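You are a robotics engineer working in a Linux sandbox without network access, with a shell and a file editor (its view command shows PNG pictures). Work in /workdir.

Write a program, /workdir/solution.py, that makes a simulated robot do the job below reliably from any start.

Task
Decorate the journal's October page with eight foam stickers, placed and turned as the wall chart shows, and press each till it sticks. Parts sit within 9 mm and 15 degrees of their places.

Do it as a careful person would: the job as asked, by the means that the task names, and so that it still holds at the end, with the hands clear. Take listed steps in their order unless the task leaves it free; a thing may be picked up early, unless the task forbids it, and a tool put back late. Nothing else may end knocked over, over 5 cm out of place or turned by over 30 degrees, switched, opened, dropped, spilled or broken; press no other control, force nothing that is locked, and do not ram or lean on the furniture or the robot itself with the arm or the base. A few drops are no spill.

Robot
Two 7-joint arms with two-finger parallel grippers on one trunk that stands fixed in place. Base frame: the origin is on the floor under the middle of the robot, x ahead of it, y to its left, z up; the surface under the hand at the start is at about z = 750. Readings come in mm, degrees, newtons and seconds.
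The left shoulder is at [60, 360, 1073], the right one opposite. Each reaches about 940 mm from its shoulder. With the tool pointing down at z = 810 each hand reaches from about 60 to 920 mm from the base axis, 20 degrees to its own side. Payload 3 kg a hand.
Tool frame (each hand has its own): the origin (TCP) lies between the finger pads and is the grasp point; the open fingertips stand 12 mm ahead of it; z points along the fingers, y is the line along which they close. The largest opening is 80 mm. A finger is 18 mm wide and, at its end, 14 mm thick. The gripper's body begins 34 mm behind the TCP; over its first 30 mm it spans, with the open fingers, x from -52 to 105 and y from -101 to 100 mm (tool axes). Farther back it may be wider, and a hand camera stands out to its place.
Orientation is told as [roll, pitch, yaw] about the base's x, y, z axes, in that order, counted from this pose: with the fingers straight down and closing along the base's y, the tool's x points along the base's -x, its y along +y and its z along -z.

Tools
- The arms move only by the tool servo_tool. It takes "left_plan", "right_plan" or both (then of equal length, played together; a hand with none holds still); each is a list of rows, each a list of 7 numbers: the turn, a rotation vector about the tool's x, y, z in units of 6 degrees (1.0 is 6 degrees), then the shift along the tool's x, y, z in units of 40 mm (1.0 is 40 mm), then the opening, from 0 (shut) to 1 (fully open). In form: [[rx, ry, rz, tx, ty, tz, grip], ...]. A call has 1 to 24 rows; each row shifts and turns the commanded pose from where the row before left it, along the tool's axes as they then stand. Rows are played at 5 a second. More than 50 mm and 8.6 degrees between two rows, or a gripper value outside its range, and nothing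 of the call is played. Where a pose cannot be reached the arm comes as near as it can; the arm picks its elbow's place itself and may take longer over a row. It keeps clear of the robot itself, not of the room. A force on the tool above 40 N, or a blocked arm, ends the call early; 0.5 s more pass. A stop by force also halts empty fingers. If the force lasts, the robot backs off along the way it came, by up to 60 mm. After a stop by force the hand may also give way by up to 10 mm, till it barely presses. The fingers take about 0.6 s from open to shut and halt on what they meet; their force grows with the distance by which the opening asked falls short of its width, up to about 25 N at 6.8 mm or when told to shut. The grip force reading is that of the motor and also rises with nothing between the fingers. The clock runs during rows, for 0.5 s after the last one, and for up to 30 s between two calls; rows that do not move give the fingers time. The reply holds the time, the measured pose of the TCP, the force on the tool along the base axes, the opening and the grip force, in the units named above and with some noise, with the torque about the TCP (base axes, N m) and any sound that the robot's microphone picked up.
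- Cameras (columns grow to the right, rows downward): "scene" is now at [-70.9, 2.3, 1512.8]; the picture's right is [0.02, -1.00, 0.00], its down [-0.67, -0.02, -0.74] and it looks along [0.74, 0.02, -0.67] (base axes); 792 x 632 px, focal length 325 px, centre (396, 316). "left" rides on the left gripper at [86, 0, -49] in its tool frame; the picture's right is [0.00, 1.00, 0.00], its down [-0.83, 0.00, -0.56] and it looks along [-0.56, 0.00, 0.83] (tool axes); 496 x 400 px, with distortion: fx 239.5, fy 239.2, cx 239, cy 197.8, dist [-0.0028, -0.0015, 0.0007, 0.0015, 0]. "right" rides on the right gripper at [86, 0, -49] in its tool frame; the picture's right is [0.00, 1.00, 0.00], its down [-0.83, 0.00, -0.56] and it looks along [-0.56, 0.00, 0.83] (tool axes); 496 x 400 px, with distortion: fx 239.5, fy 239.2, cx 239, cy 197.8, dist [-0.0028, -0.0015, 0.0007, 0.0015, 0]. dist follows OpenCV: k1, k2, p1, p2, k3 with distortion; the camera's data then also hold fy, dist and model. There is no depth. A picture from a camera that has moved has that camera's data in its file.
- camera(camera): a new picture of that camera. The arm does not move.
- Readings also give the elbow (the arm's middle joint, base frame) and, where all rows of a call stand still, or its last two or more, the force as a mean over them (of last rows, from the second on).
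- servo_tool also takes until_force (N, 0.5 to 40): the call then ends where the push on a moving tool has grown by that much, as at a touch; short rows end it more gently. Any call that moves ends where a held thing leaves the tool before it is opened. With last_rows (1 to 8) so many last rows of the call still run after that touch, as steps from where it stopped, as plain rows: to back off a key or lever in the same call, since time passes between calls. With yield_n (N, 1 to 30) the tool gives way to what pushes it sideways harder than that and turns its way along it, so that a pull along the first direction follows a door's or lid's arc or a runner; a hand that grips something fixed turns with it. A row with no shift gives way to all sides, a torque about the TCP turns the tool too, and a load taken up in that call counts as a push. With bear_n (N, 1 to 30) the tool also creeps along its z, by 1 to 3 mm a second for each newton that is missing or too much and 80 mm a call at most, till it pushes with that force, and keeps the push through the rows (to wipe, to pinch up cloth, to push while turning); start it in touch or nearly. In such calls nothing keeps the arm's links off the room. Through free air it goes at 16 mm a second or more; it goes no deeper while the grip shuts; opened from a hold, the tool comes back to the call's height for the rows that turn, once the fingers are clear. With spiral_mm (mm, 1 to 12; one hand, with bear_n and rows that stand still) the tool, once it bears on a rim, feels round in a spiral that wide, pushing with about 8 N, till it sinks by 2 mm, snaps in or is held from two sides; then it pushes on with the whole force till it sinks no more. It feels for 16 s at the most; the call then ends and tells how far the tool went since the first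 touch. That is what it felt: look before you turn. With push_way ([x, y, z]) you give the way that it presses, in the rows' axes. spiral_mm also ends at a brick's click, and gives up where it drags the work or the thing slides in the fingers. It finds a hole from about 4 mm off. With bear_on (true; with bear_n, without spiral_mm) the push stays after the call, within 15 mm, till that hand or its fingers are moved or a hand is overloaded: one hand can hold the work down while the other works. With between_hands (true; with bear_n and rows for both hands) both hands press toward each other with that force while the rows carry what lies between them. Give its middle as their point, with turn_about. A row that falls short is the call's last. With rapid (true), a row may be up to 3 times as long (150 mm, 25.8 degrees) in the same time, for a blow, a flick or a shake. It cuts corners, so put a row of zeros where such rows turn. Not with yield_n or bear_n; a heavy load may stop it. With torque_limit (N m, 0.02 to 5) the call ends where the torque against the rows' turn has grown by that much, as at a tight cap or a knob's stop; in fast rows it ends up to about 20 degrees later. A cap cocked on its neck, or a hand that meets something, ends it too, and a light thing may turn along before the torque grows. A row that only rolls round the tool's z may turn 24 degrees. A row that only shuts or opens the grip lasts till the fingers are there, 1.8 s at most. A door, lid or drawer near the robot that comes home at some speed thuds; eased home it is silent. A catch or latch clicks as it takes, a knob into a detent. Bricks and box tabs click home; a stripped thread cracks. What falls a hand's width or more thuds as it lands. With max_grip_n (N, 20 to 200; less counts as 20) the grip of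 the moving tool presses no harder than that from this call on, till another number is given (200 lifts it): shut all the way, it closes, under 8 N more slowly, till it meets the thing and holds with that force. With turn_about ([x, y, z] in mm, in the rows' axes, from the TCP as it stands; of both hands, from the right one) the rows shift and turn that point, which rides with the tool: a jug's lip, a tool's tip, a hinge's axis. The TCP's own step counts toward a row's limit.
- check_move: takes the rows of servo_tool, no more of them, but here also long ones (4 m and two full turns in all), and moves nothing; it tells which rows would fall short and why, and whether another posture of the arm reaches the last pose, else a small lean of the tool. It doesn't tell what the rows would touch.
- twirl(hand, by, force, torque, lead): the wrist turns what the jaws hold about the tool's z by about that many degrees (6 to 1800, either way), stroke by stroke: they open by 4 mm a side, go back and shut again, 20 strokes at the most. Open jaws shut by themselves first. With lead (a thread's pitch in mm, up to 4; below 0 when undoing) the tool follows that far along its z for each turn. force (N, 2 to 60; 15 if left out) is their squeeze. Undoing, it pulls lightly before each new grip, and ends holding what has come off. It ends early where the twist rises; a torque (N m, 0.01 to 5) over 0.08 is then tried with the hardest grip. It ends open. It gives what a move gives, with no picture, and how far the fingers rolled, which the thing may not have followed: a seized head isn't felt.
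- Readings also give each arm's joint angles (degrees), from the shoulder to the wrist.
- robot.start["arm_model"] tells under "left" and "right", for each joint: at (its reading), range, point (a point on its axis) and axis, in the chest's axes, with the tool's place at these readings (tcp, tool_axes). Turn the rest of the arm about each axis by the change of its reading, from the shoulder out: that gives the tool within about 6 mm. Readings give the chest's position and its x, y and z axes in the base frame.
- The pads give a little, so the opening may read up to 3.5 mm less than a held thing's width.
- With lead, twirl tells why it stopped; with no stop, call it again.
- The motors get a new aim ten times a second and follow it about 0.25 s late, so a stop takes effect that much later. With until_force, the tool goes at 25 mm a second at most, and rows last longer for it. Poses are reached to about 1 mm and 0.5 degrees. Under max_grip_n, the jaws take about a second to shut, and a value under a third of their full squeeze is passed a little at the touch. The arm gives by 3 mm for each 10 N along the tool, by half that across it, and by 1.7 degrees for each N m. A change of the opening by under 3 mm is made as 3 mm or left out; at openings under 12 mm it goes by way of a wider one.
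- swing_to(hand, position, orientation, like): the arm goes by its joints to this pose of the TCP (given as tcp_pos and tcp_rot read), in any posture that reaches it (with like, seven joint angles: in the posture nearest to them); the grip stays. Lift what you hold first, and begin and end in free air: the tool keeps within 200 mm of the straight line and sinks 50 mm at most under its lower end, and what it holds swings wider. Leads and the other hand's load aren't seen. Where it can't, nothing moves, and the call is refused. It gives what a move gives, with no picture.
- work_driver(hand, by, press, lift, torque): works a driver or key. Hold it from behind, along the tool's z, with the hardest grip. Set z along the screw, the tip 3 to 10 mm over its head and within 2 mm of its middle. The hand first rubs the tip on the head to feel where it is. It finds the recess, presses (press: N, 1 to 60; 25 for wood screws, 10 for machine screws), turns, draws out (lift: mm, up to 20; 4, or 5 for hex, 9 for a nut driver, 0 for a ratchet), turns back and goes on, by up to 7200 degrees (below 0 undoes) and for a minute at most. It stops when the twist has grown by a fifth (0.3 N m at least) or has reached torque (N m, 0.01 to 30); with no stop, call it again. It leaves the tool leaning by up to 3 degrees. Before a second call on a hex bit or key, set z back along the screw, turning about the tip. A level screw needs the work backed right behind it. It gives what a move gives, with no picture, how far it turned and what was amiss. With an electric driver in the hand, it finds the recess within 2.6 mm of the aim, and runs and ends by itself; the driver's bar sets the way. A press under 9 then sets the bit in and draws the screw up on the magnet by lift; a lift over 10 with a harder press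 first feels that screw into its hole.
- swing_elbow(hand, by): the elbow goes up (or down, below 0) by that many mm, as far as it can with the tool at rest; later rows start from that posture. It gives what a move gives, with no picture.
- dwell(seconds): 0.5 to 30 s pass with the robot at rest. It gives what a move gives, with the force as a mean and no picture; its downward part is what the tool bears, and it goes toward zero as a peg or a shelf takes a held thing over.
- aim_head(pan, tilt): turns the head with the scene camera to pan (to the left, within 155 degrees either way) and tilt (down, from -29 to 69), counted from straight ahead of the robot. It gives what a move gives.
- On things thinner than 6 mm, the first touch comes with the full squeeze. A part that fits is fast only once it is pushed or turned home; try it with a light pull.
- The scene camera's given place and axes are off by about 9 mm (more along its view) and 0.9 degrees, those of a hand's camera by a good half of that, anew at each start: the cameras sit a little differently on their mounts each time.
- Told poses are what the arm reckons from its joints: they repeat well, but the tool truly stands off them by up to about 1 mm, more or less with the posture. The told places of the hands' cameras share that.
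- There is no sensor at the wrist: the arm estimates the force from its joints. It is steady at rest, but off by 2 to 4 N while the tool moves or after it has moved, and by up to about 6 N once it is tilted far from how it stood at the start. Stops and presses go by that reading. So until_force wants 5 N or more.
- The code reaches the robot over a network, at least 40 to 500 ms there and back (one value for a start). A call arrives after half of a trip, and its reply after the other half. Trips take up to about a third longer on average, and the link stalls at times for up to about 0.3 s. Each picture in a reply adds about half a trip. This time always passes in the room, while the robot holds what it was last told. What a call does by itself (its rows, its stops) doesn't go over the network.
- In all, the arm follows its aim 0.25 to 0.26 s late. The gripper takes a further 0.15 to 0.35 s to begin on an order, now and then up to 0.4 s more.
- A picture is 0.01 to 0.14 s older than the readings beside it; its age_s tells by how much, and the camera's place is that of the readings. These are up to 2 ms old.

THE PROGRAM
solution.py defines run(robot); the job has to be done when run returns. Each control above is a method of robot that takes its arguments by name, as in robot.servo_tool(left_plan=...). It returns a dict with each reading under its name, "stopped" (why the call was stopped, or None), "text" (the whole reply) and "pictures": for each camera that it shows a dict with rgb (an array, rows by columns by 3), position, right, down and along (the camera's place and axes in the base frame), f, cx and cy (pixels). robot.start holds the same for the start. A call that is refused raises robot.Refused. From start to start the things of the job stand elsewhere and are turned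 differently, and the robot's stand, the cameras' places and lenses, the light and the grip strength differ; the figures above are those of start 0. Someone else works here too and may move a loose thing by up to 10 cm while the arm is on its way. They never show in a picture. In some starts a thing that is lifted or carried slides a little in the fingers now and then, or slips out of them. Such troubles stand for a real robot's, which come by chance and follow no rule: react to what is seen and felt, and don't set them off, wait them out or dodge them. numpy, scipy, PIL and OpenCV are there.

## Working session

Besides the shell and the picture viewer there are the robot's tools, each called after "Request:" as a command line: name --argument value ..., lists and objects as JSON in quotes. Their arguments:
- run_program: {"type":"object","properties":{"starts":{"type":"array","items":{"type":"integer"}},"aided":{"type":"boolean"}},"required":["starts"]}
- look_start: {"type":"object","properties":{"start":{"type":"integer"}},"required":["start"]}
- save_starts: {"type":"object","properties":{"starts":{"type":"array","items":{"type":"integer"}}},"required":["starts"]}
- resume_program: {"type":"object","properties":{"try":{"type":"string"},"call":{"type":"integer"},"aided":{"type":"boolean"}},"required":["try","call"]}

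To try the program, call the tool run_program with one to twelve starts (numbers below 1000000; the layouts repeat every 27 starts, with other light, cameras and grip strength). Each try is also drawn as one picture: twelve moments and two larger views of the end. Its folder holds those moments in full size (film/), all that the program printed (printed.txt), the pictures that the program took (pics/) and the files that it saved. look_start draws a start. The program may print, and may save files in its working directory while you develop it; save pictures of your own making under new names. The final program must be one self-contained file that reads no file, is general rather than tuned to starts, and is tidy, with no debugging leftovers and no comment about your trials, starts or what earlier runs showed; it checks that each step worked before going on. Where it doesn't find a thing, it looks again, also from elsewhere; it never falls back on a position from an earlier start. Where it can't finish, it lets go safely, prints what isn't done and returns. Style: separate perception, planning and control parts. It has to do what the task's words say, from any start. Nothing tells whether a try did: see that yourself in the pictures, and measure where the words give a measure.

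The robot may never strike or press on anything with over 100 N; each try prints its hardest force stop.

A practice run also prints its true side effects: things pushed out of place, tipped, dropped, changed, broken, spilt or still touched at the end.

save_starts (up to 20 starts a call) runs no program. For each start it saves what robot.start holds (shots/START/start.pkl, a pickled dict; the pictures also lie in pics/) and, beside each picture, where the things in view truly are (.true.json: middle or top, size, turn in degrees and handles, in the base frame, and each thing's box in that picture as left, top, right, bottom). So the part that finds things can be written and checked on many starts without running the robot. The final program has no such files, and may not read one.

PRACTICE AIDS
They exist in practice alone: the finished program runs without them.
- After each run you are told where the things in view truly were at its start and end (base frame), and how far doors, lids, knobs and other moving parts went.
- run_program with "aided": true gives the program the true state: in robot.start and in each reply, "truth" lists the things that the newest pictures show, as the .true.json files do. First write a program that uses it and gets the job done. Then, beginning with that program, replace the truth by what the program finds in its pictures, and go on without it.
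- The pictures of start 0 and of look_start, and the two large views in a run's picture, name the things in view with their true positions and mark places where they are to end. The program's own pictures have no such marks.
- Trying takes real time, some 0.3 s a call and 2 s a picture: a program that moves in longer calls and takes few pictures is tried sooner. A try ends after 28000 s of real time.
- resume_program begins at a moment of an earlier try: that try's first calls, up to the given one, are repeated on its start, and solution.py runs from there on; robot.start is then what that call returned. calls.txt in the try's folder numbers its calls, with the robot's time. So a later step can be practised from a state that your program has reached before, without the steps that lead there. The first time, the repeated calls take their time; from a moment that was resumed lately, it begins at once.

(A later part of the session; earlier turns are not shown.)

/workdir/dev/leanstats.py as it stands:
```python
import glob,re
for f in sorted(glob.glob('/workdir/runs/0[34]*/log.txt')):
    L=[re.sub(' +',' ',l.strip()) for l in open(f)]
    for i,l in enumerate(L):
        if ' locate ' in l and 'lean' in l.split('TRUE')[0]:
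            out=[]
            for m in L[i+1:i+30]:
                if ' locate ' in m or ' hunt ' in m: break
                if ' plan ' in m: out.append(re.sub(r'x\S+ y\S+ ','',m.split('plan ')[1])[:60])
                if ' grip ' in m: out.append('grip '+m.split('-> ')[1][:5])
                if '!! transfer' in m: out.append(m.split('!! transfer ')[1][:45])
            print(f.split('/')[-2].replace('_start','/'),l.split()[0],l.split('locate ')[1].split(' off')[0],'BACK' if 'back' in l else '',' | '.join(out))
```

```bash
cd /workdir && sed -i "s/if ' grip ' in m:/if ' grip ' in m and '-> ' in m:/" dev/leanstats.py && python3 dev/leanstats.py | cut -c1-250 | awk '!s[$1 $3 $4 $5 $6 $7]++' | tail -64
```

```text
033/3011 2132.3 ice cream -> (884.9 18.2 762.6 -15.3 lean 0 19)  Impasse no grip on it is within reach and cle
033/3011 2136.9 ice cream -> (884.9 17.9 762.6 -15.4 lean 0 19)  Impasse no grip on it is within reach and cle
034/2014 236.3 ice lolly -> (526.8 202.3 758.9 -173.0 lean 19 -1) BACK [8.05 [[8.05 left <yaw90 t0 d0.0 o34.0 w32.1 c5.0>] None]] | grip True 
034/2014 458.1 donut -> (734.2 -19.6 776.1 7.1 lean -31 -39)  [58.18 [[56.32 left <yaw330 t0 d0.0 o35.0 w30.1 c1.0>] (541. | Impasse no grip on it is within reach and cle
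034/2014 463.2 donut -> (734.5 -19.7 776.1 8.8 lean -31 -39)  [56.77 [[54.91 left <yaw330 t0 d0.0 o35.1 w30.1 c1.0>] (541. | Failure a finger came down on something
034/2014 505.9 donut -> (733.9 -20.4 776.1 4.7 lean -34 -35)  [70.20 [[67.94 left <yaw330 t0 d0.0 o35.0 w30.1 c3.4>] (541. | Failure a finger came down on something
034/2014 553.1 donut -> (733.5 -20.3 776.2 4.9 lean -35 -35)  [75.90 [[73.24 left <yaw330 t0 d0.0 o35.0 w30.1 c5.8>] (541. | Failure a finger came down on something
034/2014 598.6 donut -> (733.8 -20.3 776.1 4.5 lean -34 -35)  [76.01 [[76.01 left <yaw318 t-8 d0.0 o34.6 w29.7 c1.8>] None | Failure a finger came down on something
034/2014 642.4 donut -> (734.5 -19.4 776.3 5.0 lean -35 -36)  [75.01 [[75.01 left <yaw318 t-8 d0.0 o34.7 w29.7 c4.2>] None | Failure a finger came down on something
034/2014 685.3 donut -> (734.4 -19.3 776.3 4.7 lean -34 -36)  
034/2014 846.5 chocolate cake -> (706.1 -62.1 773.0 -17.8 lean 6 52) BACK [53.96 [[53.96 right <yaw12 t0 d0.0 o36.4 w31.2 c1.7>] None] | Impasse no grip on it is within reach and cle
034/2014 852.4 chocolate cake -> (706.1 -62.9 772.9 -18.5 lean 7 53) BACK [50.26 [[50.26 right <yaw6 t-14 d0.0 o36.4 w31.0 c4.0>] None | grip True 
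034/2014 1031.1 ice cream -> (784.1 -22.1 773.0 0.9 lean -6 24)  [5.77 [[3.65 right <yaw180 t8 d0.0 o43.6 w40.6 c2.1>] (532.7 | grip False | Failure the fingers didn't get hold of it
034/2017 1021.9 ice cream -> (781.6 -178.4 774.1 -19.6 lean 7 28)  [5.55 [[3.05 right <yaw168 t8 d0.0 o44.4 w41.5 c0.7>] (580.4 | grip True 
034/3000 173.1 macaron -> (768.3 -150.5 775.9 -50.9 lean -1 41)  [20.50 [[17.61 right <yaw54 t0 d0.0 o46.3 w42.0 c10.3>] (538 | grip False | Failure the fingers didn't get hold of it
034/3000 285.2 macaron -> (767.8 -145.5 774.7 -76.4 lean -13 63)  [13.40 [[10.11 right <yaw84 t0 d0.0 o50.1 w43.7 c1.8>] (538. | grip False | Failure the fingers didn't get hold of it
034/3000 855.8 donut -> (493.0 120.3 760.0 -1.8 lean -1 -24)  [11.24 [[8.93 right <yaw180 t8 d0.0 o34.5 w32.1 c3.9>] (570. | grip True 
034/3000 1049.3 ice cream -> (834.5 -172.1 775.2 -36.6 lean 0 23) BACK [5.67 [[5.67 right <yaw18 t-14 d0.0 o44.5 w42.1 c2.7>] None] | grip True 
034/3011 526.0 strawberry -> (467.6 93.8 756.9 139.7 lean 10 -8)  [2.07 [[2.07 left <yaw264 t8 d0.0 o32.4 w31.2 c2.0>] None]] | grip True 
034/3011 1293.4 donut -> (493.5 267.8 759.1 -0.5 lean -1 -19)  [7.24 [[5.10 left <yaw6 t0 d0.0 o34.7 w32.7 c3.1>] (677.2 32 | grip True  | Failure it slipped out of the fingers
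034/3011 1351.6 donut -> (492.5 269.5 758.9 2.8 lean -1 -19)  [8.13 [[5.60 left <yaw6 t0 d0.0 o34.6 w32.7 c3.7>] (676.1 32 | grip True  | Failure it slipped out of the fingers
034/3011 1452.4 donut -> (489.8 271.7 758.7 5.8 lean -0 -18)  [8.83 [[5.49 left <yaw18 t14 d0.0 o35.0 w33.3 c2.3>] (677.0  | grip True  | Failure it slipped out of the fingers
034/3011 1512.3 donut -> (487.7 273.0 758.5 0.8 lean 14 -11)  
034/3011 1518.1 donut -> (487.5 272.3 758.2 5.4 lean 14 -1)  [9.26 [[9.26 left <yaw42 t20 d0.0 o35.6 w34.3 c4.0>] None]] | grip True 
035/4000 461.9 ice lolly -> (768.9 -84.0 777.2 25.7 lean -4 50)  [14.91 [[5.77 right <yaw156 t0 d0.0 o35.3 w30.3 c1.1>] (549. | grip True 
035/4002 115.9 ice cream -> (873.5 -59.3 768.2 2.3 lean -6 43)  [60.06 [[58.08 right <yaw186 t32 d0.0 o48.0 w40.9 c8.1>] (53 | Impasse no grip on it is within reach and cle
035/4002 720.9 ice cream -> (877.8 -59.4 764.1 2.1 lean -6 40)  [inf [[inf left <yaw0 t0 d0.0 o45.3 w40.7 c1.9>] None]] | Impasse no grip on it is within reach and cle
035/4002 724.3 ice cream -> (877.5 -59.5 764.1 2.1 lean -6 40)  [inf [[inf left <yaw0 t0 d0.0 o45.3 w40.7 c1.9>] None]] | Impasse no grip on it is within reach and cle
035/4002 887.0 ice cream -> (876.4 -60.0 765.5 2.2 lean -5 40)  [inf [[inf left <yaw0 t0 d0.0 o45.2 w40.7 c1.9>] None]] | Impasse no grip on it is within reach and cle
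035/4002 890.5 ice cream -> (876.3 -60.1 765.5 2.0 lean -5 40)  [inf [[inf left <yaw0 t0 d0.0 o45.2 w40.7 c1.9>] None]] | Impasse no grip on it is within reach and cle
035/4002 893.9 ice cream -> (876.4 -60.1 765.5 2.1 lean -5 40)  [inf [[inf left <yaw0 t0 d0.0 o45.2 w40.7 c1.9>] None]] | Impasse no grip on it is within reach and cle
035/4002 926.3 ice cream -> (876.6 -59.9 765.5 2.2 lean -5 40)  [inf [[inf left <yaw0 t0 d0.0 o45.2 w40.7 c1.9>] None]] | Impasse no grip on it is within reach and cle
035/4002 929.7 ice cream -> (876.7 -59.9 765.5 2.1 lean -5 40)  [inf [[inf left <yaw0 t0 d0.0 o45.2 w40.7 c1.9>] None]] | Impasse no grip on it is within reach and cle
035/4002 933.2 ice cream -> (876.5 -60.1 765.5 2.1 lean -5 40)  [inf [[inf left <yaw0 t0 d0.0 o45.2 w40.7 c1.9>] None]] | Impasse no grip on it is within reach and cle
038/3011 141.5 ice cream -> (882.8 15.4 761.4 10.9 lean 0 18)  
040/4016 811.1 cheesecake -> (784.4 -174.4 762.7 -55.4 lean 30 6)  [15.83 [[15.83 right <yaw138 t-8 d0.0 o25.2 w21.8 c5.7>] Non | grip False | Failure the fingers didn't get hold of it
040/4016 863.4 cheesecake -> (794.1 -179.0 760.5 -54.3 lean 22 3)  [17.12 [[17.12 right <yaw132 t14 d0.0 o23.3 w21.1 c4.6>] Non | grip True 
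043/2012 1056.6 cheesecake -> (794.8 25.7 774.9 -8.3 lean 1 67)  [20.26 [[12.52 left <yaw186 t14 d0.0 o35.5 w28.7 c9.5>] (541 | grip False | Failure the fingers didn't get hold of it
043/2012 1119.3 cheesecake -> (795.7 30.8 775.0 -5.3 lean -4 70)  [21.69 [[13.55 left <yaw6 t-14 d0.0 o35.8 w28.7 c11.5>] (541 | grip False | Failure the fingers didn't get hold of it
043/2015 846.7 strawberry -> (542.8 142.6 764.0 69.4 lean 11 9) BACK [5.55 [[5.55 left <yaw198 t0 d0.0 o26.5 w25.0 c1.2>] None]] | grip True  | [10.55 [[10.55 right <yaw78 t0 d5.0 o33.7 w30.7 c2.0>] None] | grip True 
046/2016 330.0 cheesecake -> (493.6 237.2 759.8 2.8 lean 2 -24)  [10.08 [[10.08 right <yaw0 t0 d0.0 o30.5 w28.1 c8.1>] None]] | grip True 
046/2018 403.3 donut -> (506.1 150.4 758.7 10.1 lean 18 1)  [5.63 [[5.63 left <yaw246 t0 d0.0 o35.0 w33.3 c2.7>] None]] | grip True 
046/2018 556.6 macaron -> (741.7 -58.6 774.8 14.1 lean -7 27)  [2.44 [[2.44 right <yaw0 t-14 d0.0 o26.9 w24.1 c1.5>] None]] | grip True 
046/2020 455.1 cupcake -> (730.9 -108.8 770.2 -19.6 lean -31 -0)  [33.85 [[30.18 right <yaw192 t0 d0.0 o29.1 w25.9 c7.2>] (541 | Impasse no grip on it is within reach and cle
046/2020 460.1 cupcake -> (732.0 -109.1 770.2 -18.8 lean -35 -2)  [42.39 [[38.73 right <yaw12 t-8 d0.0 o29.5 w25.9 c5.9>] (541 | grip False | Failure the fingers didn't get hold of it
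046/2020 799.9 ice lolly -> (774.7 -54.2 776.4 -23.4 lean -3 68)  [inf [[inf left <yaw0 t0 d0.0 o38.0 w31.1 c4.6>] None]] | Impasse no grip on it is within reach and cle
046/2020 805.3 ice lolly -> (775.1 -54.9 775.5 -22.8 lean -3 69)  [15.85 [[3.70 right <yaw24 t0 d0.0 o39.3 w32.4 c1.1>] (541.2 | grip True  | Failure dropped on purpose
046/2020 865.8 ice lolly -> (788.6 -186.3 776.2 -13.6 lean -8 60)  [inf [[inf left <yaw0 t0 d0.0 o37.2 w31.1 c4.6>] None]] | Impasse no grip on it is within reach and cle
046/2020 1114.7 chocolate cake -> (725.2 -99.8 768.5 5.4 lean -17 -8)  [74.17 [[74.17 right <yaw330 t8 d0.0 o33.6 w31.8 c2.3>] None | Impasse no grip on it is within reach and cle
046/2020 1119.3 chocolate cake -> (725.3 -99.6 768.8 5.0 lean -15 -7)  [74.78 [[74.78 right <yaw330 t8 d0.0 o33.5 w31.8 c2.3>] None | Failure a finger came down on something
046/2020 1161.6 chocolate cake -> (722.8 -99.0 767.5 5.2 lean -13 -8)  [74.17 [[74.17 right <yaw342 t8 d0.0 o32.5 w31.0 c1.5>] None | Failure a finger came down on something
046/2021 268.1 macaron -> (731.8 -49.5 776.3 -1.0 lean -0 -37)  [4.71 [[2.43 right <yaw0 t14 d0.0 o27.3 w23.6 c0.7>] (540.3  | grip True 
046/2022 811.1 ice cream -> (797.9 -184.0 775.7 -165.1 lean 2 -33) BACK [5.39 [[5.39 right <yaw354 t0 d0.0 o46.0 w42.6 c4.7>] None]] | grip True  | [-1.07 [[-1.07 left <yaw276 t0 d5.0 o49.9 w46.9 c-1.1>] None | grip True  | Failure it slipped out of 
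046/2023 123.1 ice cream -> (742.4 -68.4 778.1 32.0 lean -17 -37)  [67.27 [[65.22 right <yaw330 t14 d0.0 o49.3 w43.7 c7.6>] (53 | Impasse no grip on it is within reach and cle
046/2023 128.0 ice cream -> (742.4 -69.1 778.4 32.1 lean -17 -37)  [68.58 [[66.53 right <yaw330 t14 d0.0 o49.3 w43.7 c7.6>] (53 | grip False | Failure the fingers didn't get hold of it
046/2023 179.8 ice cream -> (740.3 -56.9 776.6 37.2 lean -10 -33)  [25.24 [[22.79 right <yaw324 t8 d0.0 o48.7 w45.1 c9.0>] (537 | Failure a finger came down on something
046/2023 218.2 ice cream -> (739.4 -57.3 776.7 37.6 lean -9 -34)  [23.89 [[21.04 right <yaw144 t0 d0.0 o48.7 w45.1 c10.5>] (53 | grip True  | Failure it slipped out of the fingers
046/2023 274.6 ice cream -> (735.0 -52.4 771.5 18.0 lean -6 -19)  [7.39 [[4.14 right <yaw354 t0 d0.0 o44.4 w42.2 c1.4>] (537.9 | grip True 
046/2023 555.2 cupcake -> (543.7 -87.4 758.8 -22.9 lean -21 5)  [7.02 [[4.81 right <yaw102 t8 d0.0 o33.4 w31.1 c2.2>] (571.4 | grip True 
047/2020 1869.9 cheesecake -> (630.7 -176.0 758.0 -121.7 lean 22 -2)  [5.77 [[3.39 right <yaw42 t0 d0.0 o36.0 w33.8 c1.6>] (535.3  | grip True 
048/4033 552.3 macaron -> (575.5 250.7 759.3 6.9 lean 22 -2) BACK [13.12 [[10.56 left <yaw276 t-25 d0.0 o46.2 w43.2 c5.0>] (54 | grip False | Failure the fingers didn't get hold of it
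048/4033 611.6 macaron -> (571.6 256.8 757.2 -2.5 lean 15 -1) BACK [66.16 [[62.85 left <yaw96 t32 d0.0 o45.5 w43.0 c6.0>] (542. | Impasse no grip on it is within reach and cle
048/4033 907.1 macaron -> (571.4 254.4 756.6 0.4 lean 23 1) BACK [28.16 [[24.04 left <yaw90 t40 d0.0 o45.9 w43.6 c10.2>] (616 | Impasse no grip on it is within reach and cle
048/4033 911.2 macaron -> (571.4 254.5 756.6 1.0 lean 23 0) BACK [26.89 [[22.78 left <yaw90 t40 d0.0 o45.9 w43.6 c10.2>] (616 | grip False | Failure the fingers didn't get hold of it
```

```bash
cd /workdir && python3 dev/brief.py runs/048_start4033/log.txt 'macaron|plan |!!|grip |confirm.*-> \[\(' 960 3700 | grep -v "locate \(ice\|don\|stra\|cup\|che\|cho\)" | cut -c1-170 | grep -v "hunt Impasse\|locate Impasse\|find_again" | head -70; sed -n 118,175p parts/p5_desk.py
```

```text
1215.2 c619 confirm relief (910.7 -171.0 754.0 -102.8) -> [(910.2 -170.7 760.8 -102.8 lean 4 3) [View View]]
1215.2 c619 locate macaron -> (910.2 -170.7 760.8 -102.8) off [538.10 103.14] TRUE back [593.0, 607.0, 1001.0] yaw -173.0 tilt 87
1215.2 c619 transfer macaron inf
1215.2 c619 plan [16.42 [[7.10 right <x0.2 y0.1 yaw288 t32 d0.0 o43.1 w43.1 c5.5>] (428.2 146.1 754.0 30.3)]]
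1215.2 c619 pick right macaron <x0.2 y0.1 yaw288 t32 d0.0 o43.1 w43.1 c5.5>
1222.2 c622 last_look right macaron [7.00 12.00] -> (911.6 -168.0 760.8 -103.3) TRUE back [593.0, 607.0, 1001.0] yaw -173.0 tilt 87
1245.5 c633 grip 43.07 4.50 -> False right pose [ 911.9 -167.8 774.4 184.8 32.2] F [ 1.8 2.7 -0.9] open 35.1 asked 35.2 sq 0.0
1245.5 c633 !! pick Failure the fingers didn't get hold of it
1245.5 c633 !! transfer Failure the fingers didn't get hold of it
1254.7 c638 hunt macaron
1668.6 c885 !! press_down Failure the left arm was stopped: stopped in row 2 (left hand): the force on the tool passed its limit at 42 N (the readings are from after the 
1668.6 c885 !! press Failure the left arm was stopped: stopped in row 2 (left hand): the force on the tool passed its limit at 42 N (the readings are from after the stop)
1713.7 c909 !! last_look Failure it wasn't where it had been seen
1713.7 c909 !! press Failure it wasn't where it had been seen
1737.3 c924 confirm tint (685.5 318.3 761.0 12.3) -> [(682.7 314.2 761.0 12.9) [View View]]
1863.3 c994 confirm tint (681.0 353.6 761.0 0.2) -> [(679.0 349.5 761.0 0.2) [View View]]
1890.3 c1016 confirm tint (529.9 282.0 761.0 0.1) -> [(531.6 279.9 761.0 0.1) [View View]]
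1895.5 c1019 plan [0.83 [[0.83 left <x-2.8 y-1.8 yaw276 t8 d0.0 o47.2 w47.1 c0.8>] None]]
1918.3 c1029 grip 47.13 4.50 -> True left pose [678.1 351.4 770.7 -83.8 7.8] F [2.8 2.2 0.3] open 43.7 asked 42.6 sq 5.1
1948.4 c1046 plan [1.96 [[1.96 left <x1.5 y1.0 yaw246 t-8 d0.0 o32.8 w32.8 c2.0>] None]]
1966.3 c1054 grip 32.81 4.50 -> True left pose [ 686.8 319. 770.2 -101.1 -8.1] F [1.1 3.3 2.4] open 29.9 asked 28.3 sq 7.1
1992.8 c1068 plan [1.21 [[1.21 left <x-0.4 y-0.2 yaw294 t0 d0.0 o28.7 w28.7 c1.2>] None]]
2011.9 c1077 grip 28.72 4.50 -> True left pose [685.4 326.2 769. -78.9 -0.3] F [2.6 2.9 0.7] open 24.2 asked 24.2 sq 4.0
2041.6 c1093 plan [1.91 [[1.91 left <x-0.4 y-0.2 yaw294 t0 d0.0 o28.7 w28.7 c1.8>] None]]
2060.2 c1102 grip 28.72 4.50 -> True left pose [689.5 333.7 769.2 -70.1 0.2] F [1.7 1.6 2. ] open 24.2 asked 24.2 sq 4.2
2087.1 c1116 bring_to_goal macaron 25.00
2098.2 c1120 hunt macaron
2482.6 c1342 bring_to_goal macaron 25.00
2493.9 c1346 hunt macaron
2867.4 c1575 bring_to_goal macaron inf
2878.6 c1579 hunt macaron
3245.5 c1781 !! press_down Failure the left arm was stopped: stopped in row 2 (left hand): the force on the tool passed its limit at 50 N (the readings are from after the
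3245.5 c1781 !! press Failure the left arm was stopped: stopped in row 2 (left hand): the force on the tool passed its limit at 50 N (the readings are from after the stop
3265.5 c1791 !! press_down OutOfReach the left arm falls short of a pose
3265.5 c1791 !! press OutOfReach the left arm falls short of a pose
3317.8 c1820 !! press Failure it wasn't pressed hard enough
3334.9 c1828 !! press_down Failure the left arm was stopped: stopped in row 2 (left hand): the force on the tool passed its limit at 40 N (the readings are from after the
3334.9 c1828 !! press Failure the left arm was stopped: stopped in row 2 (left hand): the force on the tool passed its limit at 40 N (the readings are from after the stop
3489.6 c1919 confirm tint (529.1 331.1 754.0 1.2) -> [(528.8 331.5 761.0 1.4) [View View]]
3492.7 c1921 bring_to_goal macaron 25.00
3506.8 c1925 hunt macaron
3508.6 c1926 bring_to_goal macaron 25.00
3510.4 c1928 hunt macaron
3512.1 c1929 bring_to_goal macaron inf
3513.8 c1931 hunt macaron
3542.2 c1950 bring_to_goal macaron 25.00
3554.1 c1955 hunt macaron
3555.8 c1956 bring_to_goal macaron 25.00
3557.6 c1958 hunt macaron
3559.3 c1959 bring_to_goal macaron inf
3561.1 c1961 hunt macaron


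class Rack:
    """The rails, traced from the stickers that lie balanced and evenly spaced on them."""

    def __init__(self, places):
        middles = np.array([place.xy for place in places.values()])
        steps = (middles[:, None] - middles).reshape(-1, 2)
        steps = steps[np.abs(np.linalg.norm(steps, axis=1) - 60.0) < 15.0]
        turn = bearing(heading(4 * bearing(steps)).sum(0)) / 4
        self.place = Place(*middles.mean(0), RAIL_Z, turn)
        self.homes = {sticker: place.relative_to(self.place) for sticker, place in places.items()}
        outlines = [home.outward(sticker.outline) for sticker, home in self.homes.items()]
        middles = np.array([(outline.min(0) + outline.max(0)) / 2 for outline in outlines])
        self.rails, slots = (np.unique([row[np.abs(row - one) < 20].mean() for one in row])
                             for row in middles.T)
        self.ends = slots[0] - 30.0, slots[-1] + 30.0
        self.middle = np.array([self.rails[[0, -1]].mean(), np.mean(self.ends)])
        self.other_slots = [slot for slot in grid(self.rails, slots).reshape(-1, 2)
                            if np.linalg.norm(middles - slot, axis=1).min() > 20]

    def follow(self, places):
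        """Move the rack so that these stickers, which haven't been touched, lie at their homes."""
        homes = np.array([self.homes[sticker] for sticker in places])
        seen = np.array(list(places.values()))
        rod = np.array([[[10.0, 0.0]], [[-10.0, 0.0]]])
        before, after = ((rows[:, :2] + turned(rod, rows[:, 3])).reshape(-1, 2) @ [1, 1j]
                         for rows in (homes, seen))
        turn = np.angle(np.vdot(before - before.mean(), after - after.mean()), deg=True)
        self.place = Place(*(seen[:, :2] - turned(homes[:, :2], turn)).mean(0), RAIL_Z, turn)

    def covers(self, point, margin=0.0):
        return np.all(np.abs(self.place.inward(point) - self.middle) < RACK_HALF_SIZE + margin)

    def slopes(self):
        """The planes in which a sticker would lean against a rail."""
        return [Place(*self.place.outward([rail + side * 18.0, np.mean(self.ends)]), RAIL_Z - 5.0,
                      0.0, *turned([0.0, side * 40.0], self.place.turn))
                for rail, side in product(self.rails, (-1, 1))]

    def lanes(self):
        """Rows of places along the channels between the rails, clear of what lies flat there."""
        middles, z = (self.rails[1:] + self.rails[:-1]) / 2, RACK_FLOOR_Z + 3 * THICKNESS - RAIL_Z
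        return [[self.place.carrying(Place(middle + aside, y, z, 0.0))
                 for y in np.linspace(*self.ends, 15)]
                for middle, aside in product(middles, (-3.5, 3.5))]

    def tops(self):
        """Points on the floor, the rails, and the spare things that may lie in the other slots."""
        span = np.linspace(-RACK_HALF_SIZE, RACK_HALF_SIZE, 44)
        floor = self.middle + grid(span, span).reshape(-1, 2)
        bars = grid(np.add.outer(self.rails, np.linspace(-0.5, 0.5, 5) * RAIL_WIDTH).ravel(),
                    np.arange(*self.ends, 3.0)).reshape(-1, 2)
        ring = 15.0 * heading(np.arange(0.0, 360.0, 10.0))
        parts = [(floor, RACK_FLOOR_Z), (bars, RAIL_Z),
                 *((slot + ring, RAIL_Z + THICKNESS) for slot in self.other_slots)]
        return np.concatenate([at_height(self.place.outward(part), z) for part, z in parts])
```

```bash
cd /workdir && cat dev/ed.py; cat build.sh; sed -n 1,59p parts/p0_head.py; grep -n "def on_face" -A14 parts/p1_geometry.py; grep -n "Pattern(" parts/*.py; ls dev | tr '\n' ' '
```

```text
def sub(f,a,b,n=1):
    f='/workdir/parts/'+f if not f.startswith('/') else f
    import glob
    f=glob.glob(f+'*')[0]
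    s=open(f).read(); assert s.count(a)>=1,(f,a); assert n==0 or s.count(a)==1,(f,a,'many'); open(f,'w').write(s.replace(a,b))
def between(f,start,end,new):
    import glob
    f=glob.glob('/workdir/parts/'+f+'*')[0]
    s=open(f).read(); i=s.index(start); j=s.index(end,i) if end else len(s); open(f,'w').write(s[:i]+new+s[j:])
#!/bin/bash
cd /workdir; cat parts/p*.py > solution.py
for f in "$@"; do cat dev/$f.py >> solution.py; done
python3 -m py_compile solution.py && wc -l solution.py
"""Decorate the journal's October page with foam stickers, as the wall chart shows.

The chart is read with a hand camera: it gives the look, outline and place of every sticker
and the lettering by which the page is recognised. Each sticker is then found, gripped by its
edges, laid on the page and measured there. When all lie right, each is pressed with a felt force.
A sticker that gets lost is looked for; if it lies face down, it is turned from hand to hand.

Lengths are in mm, angles in degrees, forces in N; places are in the base frame unless said
otherwise. The parts of this file: geometry, perception, planning, control, and the job.
"""

from collections import Counter, defaultdict
from contextlib import suppress
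from dataclasses import dataclass
from functools import cached_property, lru_cache
from itertools import chain, product
from typing import NamedTuple

import cv2
import numpy as np
from scipy import ndimage
from scipy.optimize import least_squares
from scipy.spatial import cKDTree
from scipy.spatial.transform import Rotation

HANDS = ("left", "right")
STICKER_COUNT = 8

# The things of the job.
TABLE_Z = 750.0
PAGE_SIZE = np.array([210.0, 140.0])   # from bottom to top, and across
PAGE_Z = TABLE_Z + 7.0                 # face of the page
RAIL_Z = TABLE_Z + 28.0                # top of the rack's rails
RAIL_WIDTH = 12.0
RACK_FLOOR_Z = TABLE_Z + 10.0
RACK_HALF_SIZE = 86.0
THICKNESS = 4.0                        # of a sticker
BORDER = 1.5                           # white rim of a sticker around what is seen of its print

# The gripper, in tool axes.
FULL_OPENING = 80.0
TIP_REACH = 12.0                       # fingertips ahead of the TCP
FINGER_HALF_WIDTH = 9.0
FINGER_THICKNESS = 14.0
PAD_HEIGHT = 22.0
CAMERA_AT = np.array([86.0, 0.0, -49.2])
CAMERA_SLANT = 34.2                    # between the camera's view and the fingers


class Failure(Exception):
    """A step could not be done; the text says why."""


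class OutOfReach(Failure):
    """An arm could not get to a pose, though it met nothing."""


class Impasse(Failure):
    """There is no use in trying the step again before something else has changed."""
71:    def on_face(self, offsets):
72-        """Points in space, from level offsets from the middle that lean with the thing."""
73-        return np.array(self[:3]) + offsets @ self.tipping[:, :2].T
74-
75-    def outward(self, points):
76-        """Plane points in the thing's own axes -> in the axes that the place is given in."""
77-        return self.xy + turned(points, self.turn)
78-
79-    def inward(self, points):
80-        return turned(np.asarray(points) - self.xy, -self.turn)
81-
82-    def carrying(self, other):
83-        """The place of a thing that is given relative to this one."""
84-        return Place(*self.outward(other.xy), self.z + other.z, self.turn + other.turn)
85-
parts/p4_chart.py:147:    return Side(Pattern("tint", colour[..., :2].copy(), mask, middle, least_score=0.75),
parts/p4_chart.py:159:    return Side(Pattern("relief", sheet, mask, middle, least_score=0.51),
parts/p4_chart.py:192:    return stickers, Pattern("ink", ink, mask, page_middle, least_score=0.6)
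base.py brief.py conf4.pkl crop.py debug.py e1.py e10.py e11.py e12.py e13.py e14.py e15.py e16.py e17.py e18.py e19.py e2.py e20.py e21.py e22.py e23.py e24.py e25.py e3.py e4.py e5.py e6.py e7.py e8.py e9.py ed.py errlog.py errs.py farpicks.py fin.py flips.py flips2.py geo.py grips.py knock.py leanstats.py lib.py lint.py lost.py low.pkl mkconf.py mont.py outl.pkl parts_024 parts_025 parts_027 parts_028 parts_029 parts_030 parts_032 parts_034 parts_038 parts_045 parts_047 parts_048 picks.py pickstats.py picof.py pics_between.py presslog.py railfail.py scores.npy set.pkl slips.py slipwhere.py solution_039.py sqstat.py sum.sh t_4026.py t_4029.py t_alt.py t_back.py t_back2.py t_c1.py t_cal.py t_cal2.py t_cal3.py t_cal4.py t_cal5.py t_cal6.py t_cal7.py t_cal8.py t_chart.py t_chart0.py t_close.py t_conf.py t_conf2.py t_conf3.py t_conf4.py t_conf5.py t_desk.py t_draw.py t_far.py t_fit.py t_gq.py t_gripdraw.py t_hand.py t_hover.py t_l14.py t_l14b.py t_last.py t_layer.py t_lean.py t_lean2.py t_lolly.py t_lolly2.py t_low.py t_low2.py t_match.py t_match2.py t_out.py t_outl2.py t_outl3.py t_outl4.py t_outl5.py t_pads.py t_pens.py t_plan.py t_plan2.py t_plan3.py t_prof.py t_route.py t_score.py t_set.py t_shape.py t_stereo.py t_straw.py t_stroke.py t_tall.py track.py 
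```

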